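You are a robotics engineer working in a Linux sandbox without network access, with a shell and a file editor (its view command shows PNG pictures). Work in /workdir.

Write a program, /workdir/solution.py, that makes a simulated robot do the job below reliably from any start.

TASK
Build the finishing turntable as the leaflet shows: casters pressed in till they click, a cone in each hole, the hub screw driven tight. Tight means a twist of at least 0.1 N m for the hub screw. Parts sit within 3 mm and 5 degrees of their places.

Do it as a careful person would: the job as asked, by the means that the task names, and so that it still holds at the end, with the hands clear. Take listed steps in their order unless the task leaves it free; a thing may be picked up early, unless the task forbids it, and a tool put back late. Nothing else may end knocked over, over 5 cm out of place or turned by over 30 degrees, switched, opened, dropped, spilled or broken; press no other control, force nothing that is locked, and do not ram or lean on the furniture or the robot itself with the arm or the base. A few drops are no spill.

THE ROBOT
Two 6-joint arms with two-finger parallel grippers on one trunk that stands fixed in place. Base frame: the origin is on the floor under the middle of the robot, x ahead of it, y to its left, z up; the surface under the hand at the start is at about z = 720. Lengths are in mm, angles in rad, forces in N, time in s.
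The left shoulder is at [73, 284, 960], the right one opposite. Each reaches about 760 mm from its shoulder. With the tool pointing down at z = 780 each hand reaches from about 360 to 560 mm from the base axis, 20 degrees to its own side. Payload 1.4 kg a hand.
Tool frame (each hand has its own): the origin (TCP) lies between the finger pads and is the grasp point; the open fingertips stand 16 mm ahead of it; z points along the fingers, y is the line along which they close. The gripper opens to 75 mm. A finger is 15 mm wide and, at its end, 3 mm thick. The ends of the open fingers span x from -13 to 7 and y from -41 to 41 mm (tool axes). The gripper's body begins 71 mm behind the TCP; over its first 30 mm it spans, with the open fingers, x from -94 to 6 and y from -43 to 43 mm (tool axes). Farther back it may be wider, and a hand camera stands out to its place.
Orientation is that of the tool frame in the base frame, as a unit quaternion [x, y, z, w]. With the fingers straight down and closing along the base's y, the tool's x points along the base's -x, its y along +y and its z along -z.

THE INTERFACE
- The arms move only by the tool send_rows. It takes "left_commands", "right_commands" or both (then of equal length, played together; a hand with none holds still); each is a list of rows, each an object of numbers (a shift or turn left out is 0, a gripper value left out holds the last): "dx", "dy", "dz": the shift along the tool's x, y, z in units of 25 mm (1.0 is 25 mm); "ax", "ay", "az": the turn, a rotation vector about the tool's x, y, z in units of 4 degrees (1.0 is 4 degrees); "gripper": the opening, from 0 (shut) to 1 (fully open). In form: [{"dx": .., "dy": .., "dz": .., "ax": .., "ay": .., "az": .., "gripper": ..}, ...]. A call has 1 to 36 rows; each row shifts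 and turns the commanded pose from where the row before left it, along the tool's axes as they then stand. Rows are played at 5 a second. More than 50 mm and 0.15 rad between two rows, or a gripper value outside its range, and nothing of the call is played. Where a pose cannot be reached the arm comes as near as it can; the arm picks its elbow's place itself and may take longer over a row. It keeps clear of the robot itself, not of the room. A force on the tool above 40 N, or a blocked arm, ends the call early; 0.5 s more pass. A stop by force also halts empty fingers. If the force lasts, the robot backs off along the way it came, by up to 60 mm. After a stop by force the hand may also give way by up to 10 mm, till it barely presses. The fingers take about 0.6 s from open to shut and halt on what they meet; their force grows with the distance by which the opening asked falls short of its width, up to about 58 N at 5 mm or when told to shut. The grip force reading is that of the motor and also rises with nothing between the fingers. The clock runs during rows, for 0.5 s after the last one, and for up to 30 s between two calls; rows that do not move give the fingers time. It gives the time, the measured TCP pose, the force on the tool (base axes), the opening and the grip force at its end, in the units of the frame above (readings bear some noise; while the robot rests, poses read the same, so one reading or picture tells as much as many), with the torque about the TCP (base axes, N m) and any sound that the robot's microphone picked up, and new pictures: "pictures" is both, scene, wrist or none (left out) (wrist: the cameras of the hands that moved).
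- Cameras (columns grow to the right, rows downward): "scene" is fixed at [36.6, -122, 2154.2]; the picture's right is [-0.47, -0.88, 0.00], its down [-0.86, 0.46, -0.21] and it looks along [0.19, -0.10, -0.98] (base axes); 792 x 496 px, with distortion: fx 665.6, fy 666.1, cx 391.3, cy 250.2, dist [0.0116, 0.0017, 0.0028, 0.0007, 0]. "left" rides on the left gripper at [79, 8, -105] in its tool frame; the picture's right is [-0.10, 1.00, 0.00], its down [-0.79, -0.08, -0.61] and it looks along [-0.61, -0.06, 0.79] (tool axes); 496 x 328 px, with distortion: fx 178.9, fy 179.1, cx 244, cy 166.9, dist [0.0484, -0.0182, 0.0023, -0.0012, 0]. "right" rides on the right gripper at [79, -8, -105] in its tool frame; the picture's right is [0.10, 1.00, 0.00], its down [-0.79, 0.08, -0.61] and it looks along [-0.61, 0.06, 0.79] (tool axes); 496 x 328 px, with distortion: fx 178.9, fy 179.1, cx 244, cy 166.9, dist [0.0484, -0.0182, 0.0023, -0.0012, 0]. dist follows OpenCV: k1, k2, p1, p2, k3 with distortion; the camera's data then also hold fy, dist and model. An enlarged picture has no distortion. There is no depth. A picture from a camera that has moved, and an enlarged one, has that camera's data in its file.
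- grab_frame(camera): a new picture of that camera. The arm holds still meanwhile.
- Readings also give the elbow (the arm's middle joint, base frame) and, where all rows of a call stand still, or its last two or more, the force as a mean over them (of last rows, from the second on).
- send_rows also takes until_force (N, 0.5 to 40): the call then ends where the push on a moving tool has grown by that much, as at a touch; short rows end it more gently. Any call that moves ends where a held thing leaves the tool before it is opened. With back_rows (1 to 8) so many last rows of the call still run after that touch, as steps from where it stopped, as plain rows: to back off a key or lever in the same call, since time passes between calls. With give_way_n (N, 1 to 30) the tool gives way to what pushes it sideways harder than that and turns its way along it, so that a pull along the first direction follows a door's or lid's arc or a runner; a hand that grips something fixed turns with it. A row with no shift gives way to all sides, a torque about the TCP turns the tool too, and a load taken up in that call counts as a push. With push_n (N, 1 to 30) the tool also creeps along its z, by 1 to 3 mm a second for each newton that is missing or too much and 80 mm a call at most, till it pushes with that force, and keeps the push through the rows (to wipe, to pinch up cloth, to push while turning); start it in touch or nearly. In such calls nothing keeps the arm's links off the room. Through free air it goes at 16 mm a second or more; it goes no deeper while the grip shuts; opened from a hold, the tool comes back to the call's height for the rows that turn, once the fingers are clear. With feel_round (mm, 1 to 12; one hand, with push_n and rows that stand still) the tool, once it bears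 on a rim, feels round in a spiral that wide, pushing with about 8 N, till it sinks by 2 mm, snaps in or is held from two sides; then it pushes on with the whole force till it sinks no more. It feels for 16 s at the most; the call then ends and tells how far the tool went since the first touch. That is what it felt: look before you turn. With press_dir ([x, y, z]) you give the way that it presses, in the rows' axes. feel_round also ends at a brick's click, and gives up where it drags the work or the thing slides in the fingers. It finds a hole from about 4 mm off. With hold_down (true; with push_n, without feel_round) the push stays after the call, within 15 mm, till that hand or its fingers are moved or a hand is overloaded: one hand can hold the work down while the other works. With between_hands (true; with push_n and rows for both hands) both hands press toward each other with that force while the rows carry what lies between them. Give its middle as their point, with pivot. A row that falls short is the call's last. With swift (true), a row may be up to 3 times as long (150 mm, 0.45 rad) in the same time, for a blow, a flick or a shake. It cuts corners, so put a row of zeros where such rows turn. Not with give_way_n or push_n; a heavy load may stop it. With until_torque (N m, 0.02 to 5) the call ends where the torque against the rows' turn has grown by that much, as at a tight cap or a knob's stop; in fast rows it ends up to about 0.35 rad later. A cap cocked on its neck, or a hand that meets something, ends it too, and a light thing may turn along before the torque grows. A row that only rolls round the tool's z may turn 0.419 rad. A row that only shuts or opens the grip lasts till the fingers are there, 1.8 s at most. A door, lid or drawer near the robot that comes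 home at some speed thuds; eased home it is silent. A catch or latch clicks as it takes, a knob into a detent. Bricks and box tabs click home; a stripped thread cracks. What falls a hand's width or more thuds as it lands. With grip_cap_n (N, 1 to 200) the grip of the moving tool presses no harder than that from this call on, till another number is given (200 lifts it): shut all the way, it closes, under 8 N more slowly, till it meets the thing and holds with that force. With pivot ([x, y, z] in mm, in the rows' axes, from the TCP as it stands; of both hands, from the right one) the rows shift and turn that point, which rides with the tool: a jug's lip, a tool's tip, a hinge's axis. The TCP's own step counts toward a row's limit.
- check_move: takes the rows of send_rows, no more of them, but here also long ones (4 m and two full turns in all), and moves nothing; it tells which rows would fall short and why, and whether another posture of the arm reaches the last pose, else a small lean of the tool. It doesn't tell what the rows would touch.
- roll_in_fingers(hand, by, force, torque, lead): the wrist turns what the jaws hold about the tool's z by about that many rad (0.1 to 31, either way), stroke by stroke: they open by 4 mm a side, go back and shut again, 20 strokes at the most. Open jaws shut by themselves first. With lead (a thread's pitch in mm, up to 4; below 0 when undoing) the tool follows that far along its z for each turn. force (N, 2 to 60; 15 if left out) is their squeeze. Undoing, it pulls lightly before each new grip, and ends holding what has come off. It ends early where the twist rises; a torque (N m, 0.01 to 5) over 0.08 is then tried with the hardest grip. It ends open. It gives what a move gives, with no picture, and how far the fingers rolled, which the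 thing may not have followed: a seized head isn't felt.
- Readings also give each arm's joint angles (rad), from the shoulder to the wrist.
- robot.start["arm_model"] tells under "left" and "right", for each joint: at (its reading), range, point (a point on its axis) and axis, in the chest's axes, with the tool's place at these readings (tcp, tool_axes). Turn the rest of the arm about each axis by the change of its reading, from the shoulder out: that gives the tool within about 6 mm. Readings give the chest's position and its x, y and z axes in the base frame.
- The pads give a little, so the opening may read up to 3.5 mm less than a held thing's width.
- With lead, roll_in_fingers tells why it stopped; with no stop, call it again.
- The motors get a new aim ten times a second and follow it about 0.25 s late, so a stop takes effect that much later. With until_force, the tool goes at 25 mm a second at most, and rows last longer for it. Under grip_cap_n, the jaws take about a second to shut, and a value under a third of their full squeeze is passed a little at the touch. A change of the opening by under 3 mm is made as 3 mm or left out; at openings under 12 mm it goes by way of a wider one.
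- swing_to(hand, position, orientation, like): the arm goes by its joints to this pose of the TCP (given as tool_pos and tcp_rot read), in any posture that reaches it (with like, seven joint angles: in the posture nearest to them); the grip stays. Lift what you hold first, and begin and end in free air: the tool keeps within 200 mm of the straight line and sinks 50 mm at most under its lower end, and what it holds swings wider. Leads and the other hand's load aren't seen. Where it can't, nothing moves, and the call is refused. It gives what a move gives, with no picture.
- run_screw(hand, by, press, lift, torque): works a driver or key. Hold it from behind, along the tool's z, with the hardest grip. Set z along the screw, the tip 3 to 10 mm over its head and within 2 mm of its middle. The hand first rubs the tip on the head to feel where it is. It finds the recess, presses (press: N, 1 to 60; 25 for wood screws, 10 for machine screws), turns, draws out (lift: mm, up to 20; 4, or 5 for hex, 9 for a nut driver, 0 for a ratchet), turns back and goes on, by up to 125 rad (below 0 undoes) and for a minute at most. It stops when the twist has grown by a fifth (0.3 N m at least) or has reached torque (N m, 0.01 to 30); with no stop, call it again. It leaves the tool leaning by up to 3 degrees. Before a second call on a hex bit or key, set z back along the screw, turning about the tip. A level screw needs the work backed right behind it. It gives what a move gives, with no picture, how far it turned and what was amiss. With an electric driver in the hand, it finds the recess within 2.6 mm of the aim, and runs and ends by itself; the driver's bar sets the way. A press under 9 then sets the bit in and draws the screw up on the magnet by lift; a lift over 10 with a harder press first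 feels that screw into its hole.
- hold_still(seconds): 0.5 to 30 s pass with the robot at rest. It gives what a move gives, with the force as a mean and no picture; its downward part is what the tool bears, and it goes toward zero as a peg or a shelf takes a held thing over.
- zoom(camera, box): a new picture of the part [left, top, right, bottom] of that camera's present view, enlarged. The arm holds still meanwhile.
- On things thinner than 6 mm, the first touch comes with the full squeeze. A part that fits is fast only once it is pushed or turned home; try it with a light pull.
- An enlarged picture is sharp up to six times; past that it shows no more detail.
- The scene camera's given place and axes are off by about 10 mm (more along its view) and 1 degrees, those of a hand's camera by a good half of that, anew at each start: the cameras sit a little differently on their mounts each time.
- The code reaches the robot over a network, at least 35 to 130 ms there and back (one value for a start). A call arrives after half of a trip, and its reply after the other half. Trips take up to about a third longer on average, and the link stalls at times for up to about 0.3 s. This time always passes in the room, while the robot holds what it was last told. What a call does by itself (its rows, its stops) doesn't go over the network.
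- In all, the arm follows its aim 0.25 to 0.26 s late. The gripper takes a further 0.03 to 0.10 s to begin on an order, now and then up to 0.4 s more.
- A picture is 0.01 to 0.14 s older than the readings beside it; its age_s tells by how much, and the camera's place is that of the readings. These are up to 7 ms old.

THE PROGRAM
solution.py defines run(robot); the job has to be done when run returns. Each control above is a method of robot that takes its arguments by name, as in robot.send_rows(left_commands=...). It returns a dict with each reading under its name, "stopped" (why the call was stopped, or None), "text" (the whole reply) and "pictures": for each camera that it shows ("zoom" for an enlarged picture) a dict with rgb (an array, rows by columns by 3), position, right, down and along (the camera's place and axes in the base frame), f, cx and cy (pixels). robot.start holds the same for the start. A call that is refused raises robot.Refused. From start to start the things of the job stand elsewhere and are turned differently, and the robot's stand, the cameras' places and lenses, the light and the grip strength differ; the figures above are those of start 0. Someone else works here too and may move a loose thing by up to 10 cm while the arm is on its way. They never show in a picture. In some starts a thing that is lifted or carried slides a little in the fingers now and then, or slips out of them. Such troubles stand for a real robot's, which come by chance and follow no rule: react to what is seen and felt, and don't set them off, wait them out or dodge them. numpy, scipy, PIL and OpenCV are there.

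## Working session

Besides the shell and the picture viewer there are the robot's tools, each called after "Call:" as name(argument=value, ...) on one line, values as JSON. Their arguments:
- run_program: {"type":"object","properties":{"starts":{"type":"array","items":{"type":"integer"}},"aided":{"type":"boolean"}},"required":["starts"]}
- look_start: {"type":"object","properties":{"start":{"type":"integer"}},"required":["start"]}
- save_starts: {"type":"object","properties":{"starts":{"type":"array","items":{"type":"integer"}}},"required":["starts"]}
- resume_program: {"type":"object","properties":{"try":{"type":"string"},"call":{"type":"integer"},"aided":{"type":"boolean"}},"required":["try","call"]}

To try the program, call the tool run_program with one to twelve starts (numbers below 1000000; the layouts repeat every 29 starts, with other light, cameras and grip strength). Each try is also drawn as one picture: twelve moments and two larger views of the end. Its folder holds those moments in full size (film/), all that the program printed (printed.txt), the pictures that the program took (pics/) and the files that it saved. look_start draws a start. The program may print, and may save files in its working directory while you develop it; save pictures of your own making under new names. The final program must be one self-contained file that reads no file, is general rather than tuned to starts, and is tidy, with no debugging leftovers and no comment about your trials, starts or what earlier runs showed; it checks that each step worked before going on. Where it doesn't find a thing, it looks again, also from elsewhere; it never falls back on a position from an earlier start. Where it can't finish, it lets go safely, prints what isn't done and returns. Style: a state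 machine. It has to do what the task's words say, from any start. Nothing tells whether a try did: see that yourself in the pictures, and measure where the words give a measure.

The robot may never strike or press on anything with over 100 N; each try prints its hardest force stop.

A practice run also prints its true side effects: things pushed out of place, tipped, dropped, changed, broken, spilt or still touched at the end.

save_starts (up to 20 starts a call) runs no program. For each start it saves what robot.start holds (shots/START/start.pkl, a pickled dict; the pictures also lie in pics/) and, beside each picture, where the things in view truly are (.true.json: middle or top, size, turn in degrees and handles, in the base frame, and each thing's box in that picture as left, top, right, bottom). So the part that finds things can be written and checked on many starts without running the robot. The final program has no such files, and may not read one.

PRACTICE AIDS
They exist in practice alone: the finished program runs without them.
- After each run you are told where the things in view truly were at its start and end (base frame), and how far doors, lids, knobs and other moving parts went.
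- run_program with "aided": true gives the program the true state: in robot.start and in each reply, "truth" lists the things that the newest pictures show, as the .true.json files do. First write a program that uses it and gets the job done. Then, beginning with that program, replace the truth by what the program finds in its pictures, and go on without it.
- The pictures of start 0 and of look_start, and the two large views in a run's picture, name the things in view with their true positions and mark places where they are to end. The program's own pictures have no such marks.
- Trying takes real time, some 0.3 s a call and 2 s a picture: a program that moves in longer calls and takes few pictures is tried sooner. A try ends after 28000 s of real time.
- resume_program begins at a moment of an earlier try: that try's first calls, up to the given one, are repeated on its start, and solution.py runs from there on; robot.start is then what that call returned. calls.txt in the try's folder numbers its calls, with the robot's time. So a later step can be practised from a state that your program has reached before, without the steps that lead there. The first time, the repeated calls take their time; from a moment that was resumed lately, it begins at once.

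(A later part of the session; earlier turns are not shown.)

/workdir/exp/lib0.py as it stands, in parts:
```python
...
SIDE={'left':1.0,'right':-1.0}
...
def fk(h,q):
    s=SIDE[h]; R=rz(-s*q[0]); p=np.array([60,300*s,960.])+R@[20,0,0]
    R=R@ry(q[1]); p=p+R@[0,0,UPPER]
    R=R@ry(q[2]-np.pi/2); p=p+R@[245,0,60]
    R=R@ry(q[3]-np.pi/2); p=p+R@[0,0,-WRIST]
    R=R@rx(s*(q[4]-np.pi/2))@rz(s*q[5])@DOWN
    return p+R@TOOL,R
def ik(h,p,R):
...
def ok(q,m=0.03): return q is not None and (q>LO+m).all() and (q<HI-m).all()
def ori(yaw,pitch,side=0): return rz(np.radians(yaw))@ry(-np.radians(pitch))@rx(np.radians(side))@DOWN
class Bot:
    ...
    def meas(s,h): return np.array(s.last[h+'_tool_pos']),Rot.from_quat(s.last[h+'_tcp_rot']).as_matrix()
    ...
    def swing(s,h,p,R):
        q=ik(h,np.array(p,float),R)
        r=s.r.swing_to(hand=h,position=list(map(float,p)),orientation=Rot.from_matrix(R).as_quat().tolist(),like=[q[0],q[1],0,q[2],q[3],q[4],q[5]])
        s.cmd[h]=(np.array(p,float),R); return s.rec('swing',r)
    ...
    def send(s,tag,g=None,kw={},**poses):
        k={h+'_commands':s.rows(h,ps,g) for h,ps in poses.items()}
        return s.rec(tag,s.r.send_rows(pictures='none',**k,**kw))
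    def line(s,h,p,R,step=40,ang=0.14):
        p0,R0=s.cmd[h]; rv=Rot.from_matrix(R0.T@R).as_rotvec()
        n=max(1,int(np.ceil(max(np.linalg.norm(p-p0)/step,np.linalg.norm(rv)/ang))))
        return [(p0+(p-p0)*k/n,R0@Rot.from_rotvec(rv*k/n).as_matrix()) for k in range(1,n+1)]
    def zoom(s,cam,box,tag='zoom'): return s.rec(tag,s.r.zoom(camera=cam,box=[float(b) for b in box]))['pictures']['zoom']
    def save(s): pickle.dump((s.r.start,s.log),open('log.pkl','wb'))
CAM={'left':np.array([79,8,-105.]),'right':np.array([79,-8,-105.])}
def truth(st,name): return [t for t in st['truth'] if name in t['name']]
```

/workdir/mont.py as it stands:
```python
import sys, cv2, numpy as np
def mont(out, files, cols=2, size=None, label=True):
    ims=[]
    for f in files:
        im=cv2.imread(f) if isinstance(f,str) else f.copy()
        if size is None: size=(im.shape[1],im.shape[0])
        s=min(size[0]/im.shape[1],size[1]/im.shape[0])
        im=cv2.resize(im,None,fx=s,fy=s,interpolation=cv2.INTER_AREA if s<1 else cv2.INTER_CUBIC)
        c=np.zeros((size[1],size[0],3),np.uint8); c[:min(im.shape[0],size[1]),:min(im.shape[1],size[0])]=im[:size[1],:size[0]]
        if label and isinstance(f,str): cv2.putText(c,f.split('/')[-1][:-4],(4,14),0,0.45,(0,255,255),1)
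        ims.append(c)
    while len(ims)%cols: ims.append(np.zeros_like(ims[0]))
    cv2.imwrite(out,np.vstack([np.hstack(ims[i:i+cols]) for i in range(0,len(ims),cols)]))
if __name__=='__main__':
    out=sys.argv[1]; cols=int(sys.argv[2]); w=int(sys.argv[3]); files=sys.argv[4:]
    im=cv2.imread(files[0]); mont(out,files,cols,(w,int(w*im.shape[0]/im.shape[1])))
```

Call:
run_program(starts=[4,1,7], aided=true)

```text
start 4: the program crashed; ended at 16 s after 20 calls; force stops 0; side effects: none; picture: runs/006_start4/film.png
truly, at the start (base frame, mm): turntable base middle [539.0, -131.0, 753.0], turned 88.0 degrees; bronze sleeve middle [320.0, 202.0, 743.0], turned 74.0 degrees; turntable platter middle [566.0, 181.0, 734.0], turned 65.0 degrees; hub washer middle [302.0, -182.0, 724.0], turned -29.0 degrees; painting cone middle [450.0, -520.0, 743.0], turned -2.0 degrees; painting cone middle [440.0, -445.0, 743.0], turned -20.0 degrees; painting cone middle [658.0, -504.0, 743.0], turned 15.0 degrees; painting cone middle [304.0, -245.0, 743.0], turned -112.0 degrees; painting cone middle [489.0, -240.0, 740.0], turned 111.0 degrees; painting cone middle [598.0, -342.0, 740.0], turned 96.0 degrees; ball caster middle [411.0, -238.0, 732.0], turned -70.0 degrees; ball caster middle [418.0, -185.0, 732.0], turned -138.0 degrees; ball caster middle [544.0, -471.0, 732.0], turned -149.0 degrees; ball caster middle [327.0, -506.0, 732.0], turned -64.0 degrees; ball caster middle [342.0, -112.0, 732.0], turned -119.0 degrees; ball caster middle [293.0, -434.0, 732.0], turned -69.0 degrees
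truly, at the end (base frame, mm): turntable base middle [539.0, -131.0, 753.0], turned 88.0 degrees; bronze sleeve middle [320.0, 202.0, 743.0], turned 74.0 degrees; turntable platter middle [566.0, 181.0, 734.0], turned 65.0 degrees; hub washer middle [302.0, -182.0, 724.0], turned -29.0 degrees; painting cone middle [450.0, -520.0, 743.0], turned -2.0 degrees; painting cone middle [440.0, -445.0, 743.0], turned -20.0 degrees; painting cone middle [658.0, -504.0, 743.0], turned 15.0 degrees; painting cone middle [304.0, -245.0, 743.0], turned -112.0 degrees; painting cone middle [489.0, -240.0, 740.0], turned 111.0 degrees; painting cone middle [598.0, -342.0, 740.0], turned 96.0 degrees; ball caster middle [411.0, -238.0, 732.0], turned -70.0 degrees; ball caster middle [418.0, -185.0, 732.0], turned -138.0 degrees; ball caster middle [544.0, -471.0, 732.0], turned -149.0 degrees; ball caster middle [327.0, -506.0, 732.0], turned -64.0 degrees; ball caster middle [342.0, -112.0, 732.0], turned -119.0 degrees; ball caster middle [293.0, -434.0, 732.0], turned -69.0 degrees
.6, -0.2, 1.5]
0.04 [31.409 25.579 19.993 28.953 22.561 26.244] [33.158 16.879 30.751 25.254 24.796 26.055] [0.0, 0.8, 1.0]
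0.045 [38.859 25.102 33.777 28.936 27.991 32.081] [37.847 21.449 37.963 27.386 34.319 31.329] [0.0, 0.8, 1.3]
0.05 [44.381 28.9   39.959 30.415 33.379 44.037] [40.398 29.562 40.35  35.473 35.074 34.232] [1.1, 0.2, 1.0]
0.04 [40.984 28.479 41.484 29.265 33.517 44.65 ] [37.897 30.551 38.475 38.279 34.902 33.76 ] [-1.0, -0.4, 0.4]
0.03 [38.311 29.375 38.659 30.765 31.814 41.886] [33.523 29.3   38.473 37.152 33.51  33.279] [-1.5, -0.4, 0.4]
0.02 [28.053 29.142 28.531 28.354 30.704 33.378] [27.206 27.603 37.214 29.363 31.569 30.696] [-1.7, -0.9, -1.4]
0.01 [18.655 29.188 21.219 25.895 22.913 21.532] [18.519 27.521 26.958 22.143 24.823 23.475] [-1.6, 1.2, -1.3]
0 [ 5.569 27.524 20.422 12.805 15.715 14.047] [ 8.171 25.229 19.636 11.955 16.179 14.631] [-0.3, -0.7, -1.0]
-0.005 [ 5.688 24.238 15.655  4.168 12.082  9.955] [ 0.949 18.35  16.678  4.233  6.796  9.083] [-0.4, 1.0, -1.2]
-0.01 [ 2.188 21.074  9.715  2.261  5.612  8.28 ] [-2.89  16.948 10.617 -1.012  2.616  1.145] [-0.9, 0.6, -2.2]
-0.02 [ -8.883   6.924   8.219 -11.415  -2.47   -6.888] [-15.608   7.317  -2.436  -7.578  -5.72   -5.6  ] [-0.2, -0.1, -0.9]
-0.022 [ -9.987   7.278  -3.895 -12.042  -5.003  -9.965] [-18.824   7.725  -6.713  -8.562 -13.229 -12.774] [0.5, 0.5, -1.9]
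-0.024 [-16.613   6.26   -5.521 -13.814  -8.545 -10.557] [-18.104   7.52  -12.876 -10.151 -12.31  -12.008] [1.0, 0.2, -1.8]
-0.026 [-16.553   3.951  -7.25  -13.962 -10.102 -14.466] [-18.752   2.948 -13.82  -12.788 -13.422 -14.593] [0.9, 0.6, -0.2]
Traceback (most recent call last):
  File "solution.py", line 63, in run
    try: go(b)
         ~~^^^
  File "solution.py", line 73, in go
    b.send('hy',**{h:[fk(h,q0[h]+off)] for h in SIDE})
    ~~~~~~^^^^^^^^^^^^^^^^^^^^^^^^^^^^^^^^^^^^^^^^^^^^
  File "solution.py", line 52, in send
    return s.rec(tag,s.r.send_rows(pictures='none',**k,**kw))
                     ~~~~~~~~~~~~~^^^^^^^^^^^^^^^^^^^^^^^^^^
Refused: row 1 steps farther than a row can; nothing moved

start 1: the program crashed; ended at 17 s after 20 calls; force stops 0; side effects: none; picture: runs/006_start1/film.png
truly, at the start (base frame, mm): turntable base middle [438.0, -97.0, 753.0], turned 94.0 degrees; bronze sleeve middle [366.0, 243.0, 743.0], turned -109.0 degrees; turntable platter middle [549.0, 214.0, 734.0], turned 53.0 degrees; hub washer middle [290.0, 212.0, 724.0], turned -164.0 degrees; painting cone middle [298.0, -14.0, 743.0], turned 176.0 degrees; painting cone middle [572.0, -78.0, 743.0], turned 0.0 degrees; painting cone middle [621.0, -429.0, 743.0], turned -178.0 degrees; painting cone middle [565.0, -198.0, 743.0], turned -151.0 degrees; painting cone middle [423.0, -424.0, 743.0], turned 169.0 degrees; painting cone middle [571.0, -473.0, 743.0], turned -98.0 degrees; ball caster middle [576.0, -140.0, 732.0], turned 87.0 degrees; ball caster middle [523.0, -485.0, 732.0], turned 121.0 degrees; ball caster middle [500.0, -438.0, 732.0], turned 94.0 degrees; ball caster middle [597.0, 49.0, 732.0], turned -75.0 degrees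; ball caster middle [283.0, -282.0, 732.0], turned -6.0 degrees; ball caster middle [424.0, 30.0, 732.0], turned -89.0 degrees
truly, at the end (base frame, mm): turntable base middle [438.0, -97.0, 753.0], turned 94.0 degrees; bronze sleeve middle [366.0, 243.0, 743.0], turned -109.0 degrees; turntable platter middle [549.0, 214.0, 734.0], turned 53.0 degrees; hub washer middle [290.0, 212.0, 724.0], turned -164.0 degrees; painting cone middle [298.0, -14.0, 743.0], turned 176.0 degrees; painting cone middle [572.0, -78.0, 743.0], turned 0.0 degrees; painting cone middle [621.0, -429.0, 743.0], turned -178.0 degrees; painting cone middle [565.0, -198.0, 743.0], turned -151.0 degrees; painting cone middle [423.0, -424.0, 743.0], turned 169.0 degrees; painting cone middle [571.0, -473.0, 743.0], turned -98.0 degrees; ball caster middle [576.0, -140.0, 732.0], turned 87.0 degrees; ball caster middle [523.0, -485.0, 732.0], turned 121.0 degrees; ball caster middle [500.0, -438.0, 732.0], turned 94.0 degrees; ball caster middle [597.0, 49.0, 732.0], turned -75.0 degrees; ball caster middle [283.0, -282.0, 732.0], turned -6.0 degrees; ball caster middle [424.0, 30.0, 732.0], turned -89.0 degrees
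] [0.4, -0.8, 1.3]
0.04 [31.46  18.809 25.431 24.939 27.592 22.405] [34.175 15.535 30.99  22.384 25.499 23.042] [-0.2, -0.4, 0.6]
0.045 [34.476 20.839 34.895 29.045 34.763 31.947] [34.129 24.483 32.449 30.134 24.375 29.184] [-0.3, -0.1, 2.0]
0.05 [43.143 27.558 37.807 32.475 38.072 36.999] [45.78  27.99  41.696 31.738 35.464 33.567] [-0.3, -0.6, 0.2]
0.04 [38.417 28.356 36.533 38.861 37.376 36.35 ] [41.311 26.543 43.902 30.56  33.746 33.007] [-1.0, 0.4, 1.2]
0.03 [36.339 26.517 37.55  37.531 37.883 34.261] [38.951 27.981 41.156 31.823 33.883 32.655] [-1.1, -0.4, -0.8]
0.02 [27.779 26.837 31.052 36.309 31.515 31.267] [28.86  26.855 42.466 26.883 31.094 32.359] [-0.4, 0.2, -0.2]
0.01 [16.421 25.323 21.213 27.806 23.155 25.29 ] [17.57  27.078 35.782 18.373 28.006 28.718] [-0.4, 0.3, -1.6]
0 [ 7.076 24.478 16.396 13.379 12.617 11.418] [11.021 25.234 20.563 11.681 19.857 21.592] [-1.0, 0.3, -1.8]
-0.005 [ 1.721 23.951  7.852 11.155  4.246  9.812] [ 5.725 25.335 11.339  9.103  9.781 11.949] [0.8, 1.4, -1.5]
-0.01 [ 0.185 22.85   6.007  1.668  2.009  4.216] [ 2.526 14.885  7.923  0.606  8.928  8.631] [0.7, 0.5, -1.3]
-0.02 [-11.898   9.552  -4.237  -8.027  -5.713  -3.89 ] [-9.991 11.477 -8.112 -5.835 -3.728 -5.986] [0.0, 0.5, -0.8]
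-0.022 [-15.116   9.059  -3.307 -13.105 -11.222 -11.075] [-13.279  10.224 -11.865  -7.483  -8.987  -9.238] [0.3, 0.5, -1.8]
-0.024 [-14.565  10.569 -14.36   -9.527 -10.518 -10.495] [-13.657   4.287  -9.481 -11.871  -8.049  -9.588] [-0.8, -0.2, -1.2]
-0.026 [-15.88    5.132 -13.963 -12.65  -11.598 -11.755] [-15.235   4.847 -11.197 -10.71   -8.059  -9.167] [0.5, 1.5, -1.7]
Traceback (most recent call last):
  File "solution.py", line 63, in run
    try: go(b)
         ~~^^^
  File "solution.py", line 73, in go
    b.send('hy',**{h:[fk(h,q0[h]+off)] for h in SIDE})
    ~~~~~~^^^^^^^^^^^^^^^^^^^^^^^^^^^^^^^^^^^^^^^^^^^^
  File "solution.py", line 52, in send
    return s.rec(tag,s.r.send_rows(pictures='none',**k,**kw))
                     ~~~~~~~~~~~~~^^^^^^^^^^^^^^^^^^^^^^^^^^
Refused: row 1 steps farther than a row can; nothing moved

start 7: the program crashed; ended at 16 s after 20 calls; force stops 0; side effects: none; picture: runs/006_start7/film.png
truly, at the start (base frame, mm): turntable base middle [489.0, -138.0, 753.0], turned 180.0 degrees; bronze sleeve middle [414.0, 199.0, 743.0], turned -32.0 degrees; turntable platter middle [596.0, 126.0, 734.0], turned 104.0 degrees; hub washer middle [330.0, 12.0, 724.0], turned 180.0 degrees; painting cone middle [341.0, -409.0, 743.0], turned 58.0 degrees; painting cone middle [510.0, -509.0, 743.0], turned -150.0 degrees; painting cone middle [454.0, -505.0, 743.0], turned -163.0 degrees; painting cone middle [689.0, -450.0, 743.0], turned -142.0 degrees; painting cone middle [365.0, -528.0, 743.0], turned 154.0 degrees; painting cone middle [637.0, -77.0, 743.0], turned 31.0 degrees; ball caster middle [455.0, -263.0, 732.0], turned 165.0 degrees; ball caster middle [509.0, -257.0, 732.0], turned 69.0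 degrees; ball caster middle [634.0, -202.0, 732.0], turned 128.0 degrees; ball caster middle [448.0, 49.0, 732.0], turned 99.0 degrees; ball caster middle [496.0, -409.0, 732.0], turned 126.0 degrees; ball caster middle [373.0, -138.0, 732.0], turned -84.0 degrees
truly, at the end (base frame, mm): turntable base middle [489.0, -138.0, 753.0], turned 180.0 degrees; bronze sleeve middle [414.0, 199.0, 743.0], turned -32.0 degrees; turntable platter middle [596.0, 126.0, 734.0], turned 104.0 degrees; hub washer middle [330.0, 12.0, 724.0], turned 180.0 degrees; painting cone middle [341.0, -409.0, 743.0], turned 58.0 degrees; painting cone middle [510.0, -509.0, 743.0], turned -150.0 degrees; painting cone middle [454.0, -505.0, 743.0], turned -163.0 degrees; painting cone middle [689.0, -450.0, 743.0], turned -142.0 degrees; painting cone middle [365.0, -528.0, 743.0], turned 154.0 degrees; painting cone middle [637.0, -77.0, 743.0], turned 31.0 degrees; ball caster middle [455.0, -263.0, 732.0], turned 165.0 degrees; ball caster middle [509.0, -257.0, 732.0], turned 69.0 degrees; ball caster middle [634.0, -202.0, 732.0], turned 128.0 degrees; ball caster middle [448.0, 49.0, 732.0], turned 99.0 degrees; ball caster middle [496.0, -409.0, 732.0], turned 126.0 degrees; ball caster middle [373.0, -138.0, 732.0], turned -84.0 degrees
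-0.6, -0.4, 1.0]
0.04 [31.596 17.351 28.522 23.074 25.401 28.468] [32.988 18.337 29.351 26.803 22.667 21.821] [-0.3, -0.9, 1.2]
0.045 [34.371 20.867 36.435 26.824 30.83  31.665] [39.775 22.512 33.355 32.967 33.821 33.27 ] [-0.9, -0.9, 1.5]
0.05 [41.058 26.415 41.2   29.476 34.339 34.718] [40.341 21.99  46.792 32.259 33.642 36.036] [0.5, -1.1, 0.0]
0.04 [38.836 26.514 39.724 30.812 34.458 34.504] [39.76  22.84  45.583 34.567 33.367 35.474] [-0.7, 0.2, 0.6]
0.03 [33.505 26.777 36.592 33.242 32.81  33.09 ] [35.147 20.646 42.017 34.001 32.652 34.725] [-2.2, 0.0, 0.7]
0.02 [31.291 26.745 34.894 34.932 32.927 32.882] [25.74  19.629 41.75  28.555 30.182 33.104] [-1.8, -0.7, 0.0]
0.01 [17.406 23.473 30.365 24.137 20.657 22.215] [14.002 19.791 21.599 27.232 26.267 20.91 ] [-1.2, 0.8, 0.0]
0 [11.448 23.983 13.31  17.014 12.38  15.784] [ 3.776 19.435 19.425  5.462 14.102 10.088] [-0.4, 0.9, -1.4]
-0.005 [ 5.627 23.191  9.527 10.803  8.081 11.803] [ 3.713 16.505 17.019  2.319 11.268  7.915] [0.5, 0.2, -1.5]
-0.01 [ 1.318 19.472 10.083  1.234  3.987  3.379] [-2.533 16.966 11.025 -3.153  4.797  5.527] [0.8, 1.4, -2.1]
-0.02 [-12.22   12.765  -5.178  -4.336  -6.436  -6.23 ] [-15.62    4.141   4.706 -13.525  -5.488  -7.607] [1.0, 0.4, -1.0]
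-0.022 [-12.177  11.999  -5.573  -7.371  -7.944 -10.173] [-15.013   3.042  -7.554 -12.308  -6.086 -10.962] [-0.4, 0.2, -1.7]
-0.024 [-14.875   7.194  -9.983  -8.772 -12.741 -10.801] [-18.495   1.043  -6.77  -15.508  -9.646 -12.393] [-0.1, 1.2, -1.7]
-0.026 [-16.369   0.592  -8.137 -14.175 -13.573 -10.222] [-18.27    1.58  -16.048 -14.933 -10.745 -14.112] [0.6, 0.0, -2.0]
Traceback (most recent call last):
  File "solution.py", line 63, in run
    try: go(b)
         ~~^^^
  File "solution.py", line 73, in go
    b.send('hy',**{h:[fk(h,q0[h]+off)] for h in SIDE})
    ~~~~~~^^^^^^^^^^^^^^^^^^^^^^^^^^^^^^^^^^^^^^^^^^^^
  File "solution.py", line 52, in send
    return s.rec(tag,s.r.send_rows(pictures='none',**k,**kw))
                     ~~~~~~~~~~~~~^^^^^^^^^^^^^^^^^^^^^^^^^^
Refused: row 1 steps farther than a row can; nothing moved
```

```bash
cd /workdir; ls runs; for r in runs/00[6-8]*; do head -1 $r/printed.txt | cut -c1-400; tail -1 $r/printed.txt; done; cat runs/006*/printed.txt | tail -n +2 | sed 's/\.[0-9]\{3\}/&/g' | cut -c1-170
```

```text
002_start1
004_start4
005_start4
006_start1
006_start4
006_start7
1798320786.044999 <class 'list'> [{'name': 'turntable base', 'centre': [438.0, -97.0, 753.0], 'size': [172.0, 172.0, 67.0], 'yaw': 94.0, 'tilt': 0, 'foot_top_z': [720.0, 787.0]}, {'name': 'bronze sleeve', 'centre': [366.0, 243.0, 743.0], 'size': [20.0, 20.0, 46.0], 'yaw': -109.0, 'tilt': 0, 'foot_top_z': [720.0, 766.0]}, {'name': '
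Refused: row 1 steps farther than a row can; nothing moved
1798320789.213303 <class 'list'> [{'name': 'turntable base', 'centre': [539.0, -131.0, 753.0], 'size': [172.0, 172.0, 67.0], 'yaw': 88.0, 'tilt': 0, 'foot_top_z': [720.0, 787.0]}, {'name': 'bronze sleeve', 'centre': [320.0, 202.0, 743.0], 'size': [20.0, 20.0, 46.0], 'yaw': 74.0, 'tilt': 0, 'foot_top_z': [720.0, 766.0]}, {'name': 't
Refused: row 1 steps farther than a row can; nothing moved
1798320787.6564648 <class 'list'> [{'name': 'turntable base', 'centre': [489.0, -138.0, 753.0], 'size': [172.0, 172.0, 67.0], 'yaw': 180.0, 'tilt': 0, 'foot_top_z': [720.0, 787.0]}, {'name': 'bronze sleeve', 'centre': [414.0, 199.0, 743.0], 'size': [20.0, 20.0, 46.0], 'yaw': -32.0, 'tilt': 0, 'foot_top_z': [720.0, 766.0]}, {'name': 
Refused: row 1 steps farther than a row can; nothing moved
[0.819 0.385 1.401 1.345 1.577 0.803] [0.819, 0.384, 0.0, 1.4, 1.346, 1.578, 0.805]
[-0.042  0.082  1.748  1.308  1.567 -0.064] [-0.042, 0.084, 0.0, 1.747, 1.309, 1.566, -0.066]
left 1.2 [ 0.008  0.013  0.01  -0.026 -0.008 -0.05 ]
right 2.4 [ 0.001  0.002 -0.022 -0.037  0.009  0.033]
0.01 [  1.596 -12.628   2.666  11.329   9.906  13.603] [ 3.279 -0.94  11.756 16.699 -5.55  -6.797] [-0.1, -1.1, -0.2]
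0.02 [11.035 -5.067 13.584 13.268 11.016 15.155] [11.685  0.21  13.418 17.182  3.822  3.744] [-0.7, -0.3, 0.1]
0.03 [22.577  4.331 23.927 12.882 18.082 16.949] [21.061 12.562 14.066 20.122 15.284 15.418] [0.4, -0.8, 1.3]
0.04 [31.46  18.809 25.431 24.939 27.592 22.405] [34.175 15.535 30.99  22.384 25.499 23.042] [-0.2, -0.4, 0.6]
0.045 [34.476 20.839 34.895 29.045 34.763 31.947] [34.129 24.483 32.449 30.134 24.375 29.184] [-0.3, -0.1, 2.0]
0.05 [43.143 27.558 37.807 32.475 38.072 36.999] [45.78  27.99  41.696 31.738 35.464 33.567] [-0.3, -0.6, 0.2]
0.04 [38.417 28.356 36.533 38.861 37.376 36.35 ] [41.311 26.543 43.902 30.56  33.746 33.007] [-1.0, 0.4, 1.2]
0.03 [36.339 26.517 37.55  37.531 37.883 34.261] [38.951 27.981 41.156 31.823 33.883 32.655] [-1.1, -0.4, -0.8]
0.02 [27.779 26.837 31.052 36.309 31.515 31.267] [28.86  26.855 42.466 26.883 31.094 32.359] [-0.4, 0.2, -0.2]
0.01 [16.421 25.323 21.213 27.806 23.155 25.29 ] [17.57  27.078 35.782 18.373 28.006 28.718] [-0.4, 0.3, -1.6]
0 [ 7.076 24.478 16.396 13.379 12.617 11.418] [11.021 25.234 20.563 11.681 19.857 21.592] [-1.0, 0.3, -1.8]
-0.005 [ 1.721 23.951  7.852 11.155  4.246  9.812] [ 5.725 25.335 11.339  9.103  9.781 11.949] [0.8, 1.4, -1.5]
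-0.01 [ 0.185 22.85   6.007  1.668  2.009  4.216] [ 2.526 14.885  7.923  0.606  8.928  8.631] [0.7, 0.5, -1.3]
-0.02 [-11.898   9.552  -4.237  -8.027  -5.713  -3.89 ] [-9.991 11.477 -8.112 -5.835 -3.728 -5.986] [0.0, 0.5, -0.8]
-0.022 [-15.116   9.059  -3.307 -13.105 -11.222 -11.075] [-13.279  10.224 -11.865  -7.483  -8.987  -9.238] [0.3, 0.5, -1.8]
-0.024 [-14.565  10.569 -14.36   -9.527 -10.518 -10.495] [-13.657   4.287  -9.481 -11.871  -8.049  -9.588] [-0.8, -0.2, -1.2]
-0.026 [-15.88    5.132 -13.963 -12.65  -11.598 -11.755] [-15.235   4.847 -11.197 -10.71   -8.059  -9.167] [0.5, 1.5, -1.7]
Traceback (most recent call last):
  File "solution.py", line 63, in run
    try: go(b)
         ~~^^^
  File "solution.py", line 73, in go
    b.send('hy',**{h:[fk(h,q0[h]+off)] for h in SIDE})
    ~~~~~~^^^^^^^^^^^^^^^^^^^^^^^^^^^^^^^^^^^^^^^^^^^^
  File "solution.py", line 52, in send
    return s.rec(tag,s.r.send_rows(pictures='none',**k,**kw))
                     ~~~~~~~~~~~~~^^^^^^^^^^^^^^^^^^^^^^^^^^
Refused: row 1 steps farther than a row can; nothing moved
1798320789.213303 <class 'list'> [{'name': 'turntable base', 'centre': [539.0, -131.0, 753.0], 'size': [172.0, 172.0, 67.0], 'yaw': 88.0, 'tilt': 0, 'foot_top_z': [720.0,
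[-0.176  0.508  1.369  1.294  1.582 -0.162] [-0.176, 0.508, 0.0, 1.37, 1.293, 1.58, -0.164]
[-0.264  0.223  1.733  1.184  1.583 -0.282] [-0.265, 0.223, 0.0, 1.733, 1.183, 1.583, -0.281]
left 1.0 [-0.008  0.012  0.014 -0.049  0.003  0.04 ]
right 2.0 [-0.01   0.007 -0.02  -0.021 -0.     0.046]
0.01 [ 10.736 -11.257   0.013  15.207  -0.543   2.735] [11.704 -6.847 13.747 11.471  1.574 -4.282] [0.3, -0.1, 0.0]
0.02 [14.229 -3.766 10.237 16.437  4.812 10.284] [14.404 -5.879 16.058 12.442  2.874  6.437] [0.0, -0.3, 1.4]
0.03 [24.198 12.601 13.146 21.066 15.091 20.551] [21.982  7.099 21.796 14.528 19.744 18.411] [0.6, -0.2, 1.5]
0.04 [31.409 25.579 19.993 28.953 22.561 26.244] [33.158 16.879 30.751 25.254 24.796 26.055] [0.0, 0.8, 1.0]
0.045 [38.859 25.102 33.777 28.936 27.991 32.081] [37.847 21.449 37.963 27.386 34.319 31.329] [0.0, 0.8, 1.3]
0.05 [44.381 28.9   39.959 30.415 33.379 44.037] [40.398 29.562 40.35  35.473 35.074 34.232] [1.1, 0.2, 1.0]
0.04 [40.984 28.479 41.484 29.265 33.517 44.65 ] [37.897 30.551 38.475 38.279 34.902 33.76 ] [-1.0, -0.4, 0.4]
0.03 [38.311 29.375 38.659 30.765 31.814 41.886] [33.523 29.3   38.473 37.152 33.51  33.279] [-1.5, -0.4, 0.4]
0.02 [28.053 29.142 28.531 28.354 30.704 33.378] [27.206 27.603 37.214 29.363 31.569 30.696] [-1.7, -0.9, -1.4]
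0.01 [18.655 29.188 21.219 25.895 22.913 21.532] [18.519 27.521 26.958 22.143 24.823 23.475] [-1.6, 1.2, -1.3]
0 [ 5.569 27.524 20.422 12.805 15.715 14.047] [ 8.171 25.229 19.636 11.955 16.179 14.631] [-0.3, -0.7, -1.0]
-0.005 [ 5.688 24.238 15.655  4.168 12.082  9.955] [ 0.949 18.35  16.678  4.233  6.796  9.083] [-0.4, 1.0, -1.2]
-0.01 [ 2.188 21.074  9.715  2.261  5.612  8.28 ] [-2.89  16.948 10.617 -1.012  2.616  1.145] [-0.9, 0.6, -2.2]
-0.02 [ -8.883   6.924   8.219 -11.415  -2.47   -6.888] [-15.608   7.317  -2.436  -7.578  -5.72   -5.6  ] [-0.2, -0.1, -0.9]
-0.022 [ -9.987   7.278  -3.895 -12.042  -5.003  -9.965] [-18.824   7.725  -6.713  -8.562 -13.229 -12.774] [0.5, 0.5, -1.9]
-0.024 [-16.613   6.26   -5.521 -13.814  -8.545 -10.557] [-18.104   7.52  -12.876 -10.151 -12.31  -12.008] [1.0, 0.2, -1.8]
-0.026 [-16.553   3.951  -7.25  -13.962 -10.102 -14.466] [-18.752   2.948 -13.82  -12.788 -13.422 -14.593] [0.9, 0.6, -0.2]
Traceback (most recent call last):
  File "solution.py", line 63, in run
    try: go(b)
         ~~^^^
  File "solution.py", line 73, in go
    b.send('hy',**{h:[fk(h,q0[h]+off)] for h in SIDE})
    ~~~~~~^^^^^^^^^^^^^^^^^^^^^^^^^^^^^^^^^^^^^^^^^^^^
  File "solution.py", line 52, in send
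    return s.rec(tag,s.r.send_rows(pictures='none',**k,**kw))
                     ~~~~~~~~~~~~~^^^^^^^^^^^^^^^^^^^^^^^^^^
Refused: row 1 steps farther than a row can; nothing moved
1798320787.6564648 <class 'list'> [{'name': 'turntable base', 'centre': [489.0, -138.0, 753.0], 'size': [172.0, 172.0, 67.0], 'yaw': 180.0, 'tilt': 0, 'foot_top_z': [720.
[0.793 0.34  1.574 1.215 1.578 0.779] [0.794, 0.34, 0.0, 1.574, 1.215, 1.578, 0.78]
[-0.033  0.412  1.482  1.246  1.569 -0.053] [-0.033, 0.412, 0.0, 1.482, 1.246, 1.567, -0.054]
left 1.2 [ 0.008  0.018  0.007 -0.015 -0.01  -0.048]
right 2.1 [-0.002  0.006  0.007 -0.044  0.006  0.038]
0.01 [  2.853 -15.594  -3.924  12.697   9.026  14.822] [ 8.857 -5.719 -1.327  8.766 -2.245 -5.145] [0.3, -0.1, 1.2]
0.02 [10.729  2.565  2.583 12.686 11.572 16.832] [15.667 -5.203 15.883 10.235  5.148  3.721] [-0.4, -0.4, 0.1]
0.03 [24.064  5.198 19.942 13.734 16.384 16.382] [23.021  0.436 28.238 11.863 14.151 15.308] [-0.6, -0.4, 1.0]
0.04 [31.596 17.351 28.522 23.074 25.401 28.468] [32.988 18.337 29.351 26.803 22.667 21.821] [-0.3, -0.9, 1.2]
0.045 [34.371 20.867 36.435 26.824 30.83  31.665] [39.775 22.512 33.355 32.967 33.821 33.27 ] [-0.9, -0.9, 1.5]
0.05 [41.058 26.415 41.2   29.476 34.339 34.718] [40.341 21.99  46.792 32.259 33.642 36.036] [0.5, -1.1, 0.0]
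0.04 [38.836 26.514 39.724 30.812 34.458 34.504] [39.76  22.84  45.583 34.567 33.367 35.474] [-0.7, 0.2, 0.6]
0.03 [33.505 26.777 36.592 33.242 32.81  33.09 ] [35.147 20.646 42.017 34.001 32.652 34.725] [-2.2, 0.0, 0.7]
0.02 [31.291 26.745 34.894 34.932 32.927 32.882] [25.74  19.629 41.75  28.555 30.182 33.104] [-1.8, -0.7, 0.0]
0.01 [17.406 23.473 30.365 24.137 20.657 22.215] [14.002 19.791 21.599 27.232 26.267 20.91 ] [-1.2, 0.8, 0.0]
0 [11.448 23.983 13.31  17.014 12.38  15.784] [ 3.776 19.435 19.425  5.462 14.102 10.088] [-0.4, 0.9, -1.4]
-0.005 [ 5.627 23.191  9.527 10.803  8.081 11.803] [ 3.713 16.505 17.019  2.319 11.268  7.915] [0.5, 0.2, -1.5]
-0.01 [ 1.318 19.472 10.083  1.234  3.987  3.379] [-2.533 16.966 11.025 -3.153  4.797  5.527] [0.8, 1.4, -2.1]
-0.02 [-12.22   12.765  -5.178  -4.336  -6.436  -6.23 ] [-15.62    4.141   4.706 -13.525  -5.488  -7.607] [1.0, 0.4, -1.0]
-0.022 [-12.177  11.999  -5.573  -7.371  -7.944 -10.173] [-15.013   3.042  -7.554 -12.308  -6.086 -10.962] [-0.4, 0.2, -1.7]
-0.024 [-14.875   7.194  -9.983  -8.772 -12.741 -10.801] [-18.495   1.043  -6.77  -15.508  -9.646 -12.393] [-0.1, 1.2, -1.7]
-0.026 [-16.369   0.592  -8.137 -14.175 -13.573 -10.222] [-18.27    1.58  -16.048 -14.933 -10.745 -14.112] [0.6, 0.0, -2.0]
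Traceback (most recent call last):
  File "solution.py", line 63, in run
    try: go(b)
         ~~^^^
  File "solution.py", line 73, in go
    b.send('hy',**{h:[fk(h,q0[h]+off)] for h in SIDE})
    ~~~~~~^^^^^^^^^^^^^^^^^^^^^^^^^^^^^^^^^^^^^^^^^^^^
  File "solution.py", line 52, in send
    return s.rec(tag,s.r.send_rows(pictures='none',**k,**kw))
                     ~~~~~~~~~~~~~^^^^^^^^^^^^^^^^^^^^^^^^^^
Refused: row 1 steps farther than a row can; nothing moved
```

```bash
cd /workdir; cat >> exp/lib0.py <<'E'
import sys, traceback
def run(robot):
    sys.stdout=open('out.txt','w',buffering=1)
    b=Bot(robot)
    try: go(b)
    except Exception: traceback.print_exc(file=sys.stdout)
    finally: b.save()
def campose(b,h):
    p,R=b.meas(h); s=SIDE[h]
    C=np.array([[-0.10*s,0.995,0],[-0.79,-0.08*s,-0.61],[-0.61,-0.06*s,0.79]]).T
    return p+R@CAM[h],Rot.from_matrix(R@C).as_matrix()
def box_for(b,h,c,rad):
    p,C=campose(b,h); v=C.T@(np.array(c)-p); u=np.array([244,167])+178.9*v[:2]/v[2]; r=178.9*rad/v[2]
    r=min(r,163); u=np.clip(u,[1.5*r,r],[496-1.5*r,328-r])
    return [u[0]-1.5*r,u[1]-r,u[0]+1.5*r,u[1]+r]
def move(b,h,p,R,g=None,settle=2):
    ps=b.line(h,np.array(p,float),R); ps+=[ps[-1]]*settle
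    for k in range(0,len(ps),36): r=b.send('move',g=g,**{h:ps[k:k+36]})
    return r
def jmove(b,h,q,g=None,settle=2):
    q0=ik(h,*b.cmd[h]); n=1
    while True:
        ps=[fk(h,q0+(q-q0)*k/n) for k in range(n+1)]
        if all(np.linalg.norm(a[0]-c[0])<45 and Rot.from_matrix(a[1].T@c[1]).magnitude()<0.145 for a,c in zip(ps,ps[1:])): break
        n+=1
    ps=ps[1:]+[ps[-1]]*settle
    for k in range(0,len(ps),36): r=b.send('jmove',g=g,**{h:ps[k:k+36]})
    return r
def park(b,h): jmove(b,h,ik(h,np.array([300,400*SIDE[h],1020.]),ori(15*SIDE[h],10)))
E
cat > exp/e3.py <<'E'
def go(b):
    rng=np.random.default_rng(1)
    base=np.array(truth(b.r.start,'base')[0]['centre']); plat=np.array(truth(b.r.start,'platter')[0]['centre'])
    for h in SIDE: park(b,h)
    for h in SIDE:
        for tg,name,N in ((base,'base',22),(plat,'platter',12 if h=='left' else 0)):
            n=0; tries=0
            while n<N and tries<5000:
                tries+=1
                az=np.degrees(np.arctan2(tg[1]-300*SIDE[h],tg[0]-60))
                R=ori(az+rng.uniform(-100,100),rng.uniform(-30,40),rng.uniform(-15,15))
                camp=tg+[0,0,-15]-R@np.array([-0.70,0,0.71])*rng.uniform(230,320)*1.0
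                camp=tg+[0,0,-15]-R@np.array([-0.45,0,0.89])*rng.uniform(230,320)
                p=camp-R@CAM[h]
                q=ik(h,p,R)
                if not ok(q,0.08) or p[2]<850 or camp[2]<860 or p[0]>560 or q[2]<0.6: continue
                if np.hypot(p[0]-600,p[1]-tg[1]+210)<120 and p[2]<960: continue
                p0,R0=b.cmd[h]
                move(b,h,[p0[0]-20,p0[1],p0[2]+30],R0,settle=0) if ok(ik(h,p0+[-20,0,30],R0)) else None
                r=jmove(b,h,q)
                if r['stopped']: print(r['text'][:200]); b.swing(h,p,R)
                b.zoom(h,box_for(b,h,tg+[0,0,-15],105),(h,name)); n+=1
        park(b,h)
    # gripper views
    jmove(b,'right',ik('right',np.array([330,-150,1000.]),ori(0,0)))
    for yaw in (0,-45,-90,45):
        jmove(b,'right',ik('right',np.array([330,-150,1000.]),ori(yaw,0)),g=0.4)
        jmove(b,'left',ik('left',np.array([380,150,1050.]),ori(-95,50)))
        b.zoom('left',box_for(b,'left',[330,-150,1070],150),('grip',yaw))
        b.zoom('left',box_for(b,'left',[330,-150,1010],55),('tip',yaw))
    for h in SIDE:
        for g in (1,0.66,0.33,0):
            b.send('g',g=g,**{h:[b.cmd[h]]*2})
            b.zoom(h,[174,120,314,212],('fing',h,g))
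E
cat exp/lib0.py exp/e3.py > solution.py
```

```text
(no output)
```

Call:
run_program(starts=[1,2,14], aided=true)

```text
start 1: the program ran to its end; ended at 263 s after 205 calls; force stops 0; side effects: none; picture: runs/007_start1/film.png
truly, at the start (base frame, mm): turntable base middle [438.0, -97.0, 753.0], turned 94.0 degrees; bronze sleeve middle [366.0, 243.0, 743.0], turned -109.0 degrees; turntable platter middle [549.0, 214.0, 734.0], turned 53.0 degrees; hub washer middle [290.0, 212.0, 724.0], turned -164.0 degrees; painting cone middle [298.0, -14.0, 743.0], turned 176.0 degrees; painting cone middle [572.0, -78.0, 743.0], turned 0.0 degrees; painting cone middle [621.0, -429.0, 743.0], turned -178.0 degrees; painting cone middle [565.0, -198.0, 743.0], turned -151.0 degrees; painting cone middle [423.0, -424.0, 743.0], turned 169.0 degrees; painting cone middle [571.0, -473.0, 743.0], turned -98.0 degrees; ball caster middle [576.0, -140.0, 732.0], turned 87.0 degrees; ball caster middle [523.0, -485.0, 732.0], turned 121.0 degrees; ball caster middle [500.0, -438.0, 732.0], turned 94.0 degrees; ball caster middle [597.0, 49.0, 732.0], turned -75.0 degrees; ball caster middle [283.0, -282.0, 732.0], turned -6.0 degrees; ball caster middle [424.0, 30.0, 732.0], turned -89.0 degrees
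truly, at the end (base frame, mm): turntable base middle [438.0, -97.0, 753.0], turned 94.0 degrees; bronze sleeve middle [366.0, 243.0, 743.0], turned -109.0 degrees; turntable platter middle [549.0, 214.0, 734.0], turned 53.0 degrees; hub washer middle [290.0, 212.0, 724.0], turned -164.0 degrees; painting cone middle [298.0, -14.0, 743.0], turned 176.0 degrees; painting cone middle [572.0, -78.0, 743.0], turned 0.0 degrees; painting cone middle [621.0, -429.0, 743.0], turned -178.0 degrees; painting cone middle [565.0, -198.0, 743.0], turned -151.0 degrees; painting cone middle [423.0, -424.0, 743.0], turned 169.0 degrees; painting cone middle [571.0, -473.0, 743.0], turned -98.0 degrees; ball caster middle [576.0, -140.0, 732.0], turned 87.0 degrees; ball caster middle [523.0, -485.0, 732.0], turned 121.0 degrees; ball caster middle [500.0, -438.0, 732.0], turned 94.0 degrees; ball caster middle [597.0, 49.0, 732.0], turned -75.0 degrees; ball caster middle [283.0, -282.0, 732.0], turned -6.0 degrees; ball caster middle [424.0, 30.0, 732.0], turned -89.0 degrees

start 2: the program ran to its end; ended at 244 s after 205 calls; force stops 0; side effects: none; picture: runs/007_start2/film.png
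truly, at the start (base frame, mm): turntable base middle [455.0, 69.0, 753.0], turned -91.0 degrees; bronze sleeve middle [337.0, 405.0, 729.0], turned -70.0 degrees; turntable platter middle [505.0, 361.0, 734.0], turned 43.0 degrees; hub washer middle [282.0, 163.0, 724.0], turned 170.0 degrees; painting cone middle [603.0, 4.0, 743.0], turned -29.0 degrees; painting cone middle [299.0, -59.0, 743.0], turned 72.0 degrees; painting cone middle [238.0, -130.0, 743.0], turned 19.0 degrees; painting cone middle [493.0, -52.0, 743.0], turned 25.0 degrees; painting cone middle [595.0, 166.0, 743.0], turned 93.0 degrees; painting cone middle [520.0, -292.0, 743.0], turned 166.0 degrees; ball caster middle [350.0, -354.0, 732.0], turned -135.0 degrees; ball caster middle [392.0, -78.0, 732.0], turned 44.0 degrees; ball caster middle [608.0, -196.0, 732.0], turned -18.0 degrees; ball caster middle [668.0, -162.0, 732.0], turned -30.0 degrees; ball caster middle [293.0, 85.0, 732.0], turned -100.0 degrees; ball caster middle [228.0, -42.0, 732.0], turned 110.0 degrees
truly, at the end (base frame, mm): turntable base middle [455.0, 69.0, 753.0], turned -91.0 degrees; bronze sleeve middle [337.0, 405.0, 729.0], turned -70.0 degrees; turntable platter middle [505.0, 361.0, 734.0], turned 43.0 degrees; hub washer middle [282.0, 163.0, 724.0], turned 170.0 degrees; painting cone middle [603.0, 4.0, 743.0], turned -29.0 degrees; painting cone middle [299.0, -59.0, 743.0], turned 72.0 degrees; painting cone middle [238.0, -130.0, 743.0], turned 19.0 degrees; painting cone middle [493.0, -52.0, 743.0], turned 25.0 degrees; painting cone middle [595.0, 166.0, 743.0], turned 93.0 degrees; painting cone middle [520.0, -292.0, 743.0], turned 166.0 degrees; ball caster middle [350.0, -354.0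, 732.0], turned -135.0 degrees; ball caster middle [392.0, -78.0, 732.0], turned 44.0 degrees; ball caster middle [608.0, -196.0, 732.0], turned -18.0 degrees; ball caster middle [668.0, -162.0, 732.0], turned -30.0 degrees; ball caster middle [293.0, 85.0, 732.0], turned -100.0 degrees; ball caster middle [228.0, -42.0, 732.0], turned 110.0 degrees

start 14: the program ran to its end; ended at 238 s after 205 calls; force stops 0; side effects: none; picture: runs/007_start14/film.png
truly, at the start (base frame, mm): turntable base middle [447.0, 30.0, 753.0], turned -90.0 degrees; bronze sleeve middle [513.0, 211.0, 743.0], turned -127.0 degrees; turntable platter middle [446.0, 354.0, 734.0], turned 95.0 degrees; hub washer middle [323.0, 44.0, 724.0], turned -68.0 degrees; painting cone middle [462.0, 187.0, 743.0], turned -107.0 degrees; painting cone middle [387.0, -143.0, 743.0], turned 21.0 degrees; painting cone middle [593.0, -23.0, 743.0], turned 74.0 degrees; painting cone middle [367.0, -340.0, 743.0], turned 162.0 degrees; painting cone middle [571.0, -261.0, 743.0], turned 155.0 degrees; painting cone middle [382.0, -88.0, 743.0], turned -25.0 degrees; ball caster middle [242.0, -220.0, 731.0], turned -66.0 degrees; ball caster middle [682.0, -217.0, 732.0], turned 118.0 degrees; ball caster middle [317.0, -324.0, 732.0], turned -64.0 degrees; ball caster middle [272.0, 13.0, 732.0], turned 168.0 degrees; ball caster middle [402.0, -241.0, 732.0], turned 99.0 degrees; ball caster middle [296.0, -74.0, 732.0], turned -173.0 degrees
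truly, at the end (base frame, mm): turntable base middle [447.0, 30.0, 753.0], turned -90.0 degrees; bronze sleeve middle [513.0, 211.0, 743.0], turned -127.0 degrees; turntable platter middle [446.0, 354.0, 734.0], turned 95.0 degrees; hub washer middle [323.0, 44.0, 724.0], turned -68.0 degrees; painting cone middle [462.0, 187.0, 743.0], turned -107.0 degrees; painting cone middle [387.0, -143.0, 743.0], turned 21.0 degrees; painting cone middle [593.0, -23.0, 743.0], turned 74.0 degrees; painting cone middle [367.0, -340.0, 743.0], turned 162.0 degrees; painting cone middle [571.0, -261.0, 743.0], turned 155.0 degrees; painting cone middle [382.0, -88.0, 743.0], turned -25.0 degrees; ball caster middle [242.0, -220.0, 731.0], turned -66.0 degrees; ball caster middle [682.0, -217.0, 732.0], turned 118.0 degrees; ball caster middle [317.0, -324.0, 732.0], turned -64.0 degrees; ball caster middle [272.0, 13.0, 732.0], turned 168.0 degrees; ball caster middle [402.0, -241.0, 732.0], turned 99.0 degrees; ball caster middle [296.0, -74.0, 732.0], turned -173.0 degrees
```

```bash
cd /workdir; cat runs/007*/out.txt | head; python3 - <<'E'
import pickle,cv2,numpy as np
from mont import mont
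st,log=pickle.load(open('runs/007_start1/log.pkl','rb'))
z=[(t,r['pictures']['zoom']['rgb'][:,:,::-1]) for t,r,c,l in log if 'zoom' in r.get('pictures',{})]
mont('view/a.png',[i for t,i in z if t[0] in('grip','tip')],2,(744,486))
mont('view/b.png',[i for t,i in z if t[0] in('left','right')][::5],4,(372,243))
E
```

```text
(no output)
```

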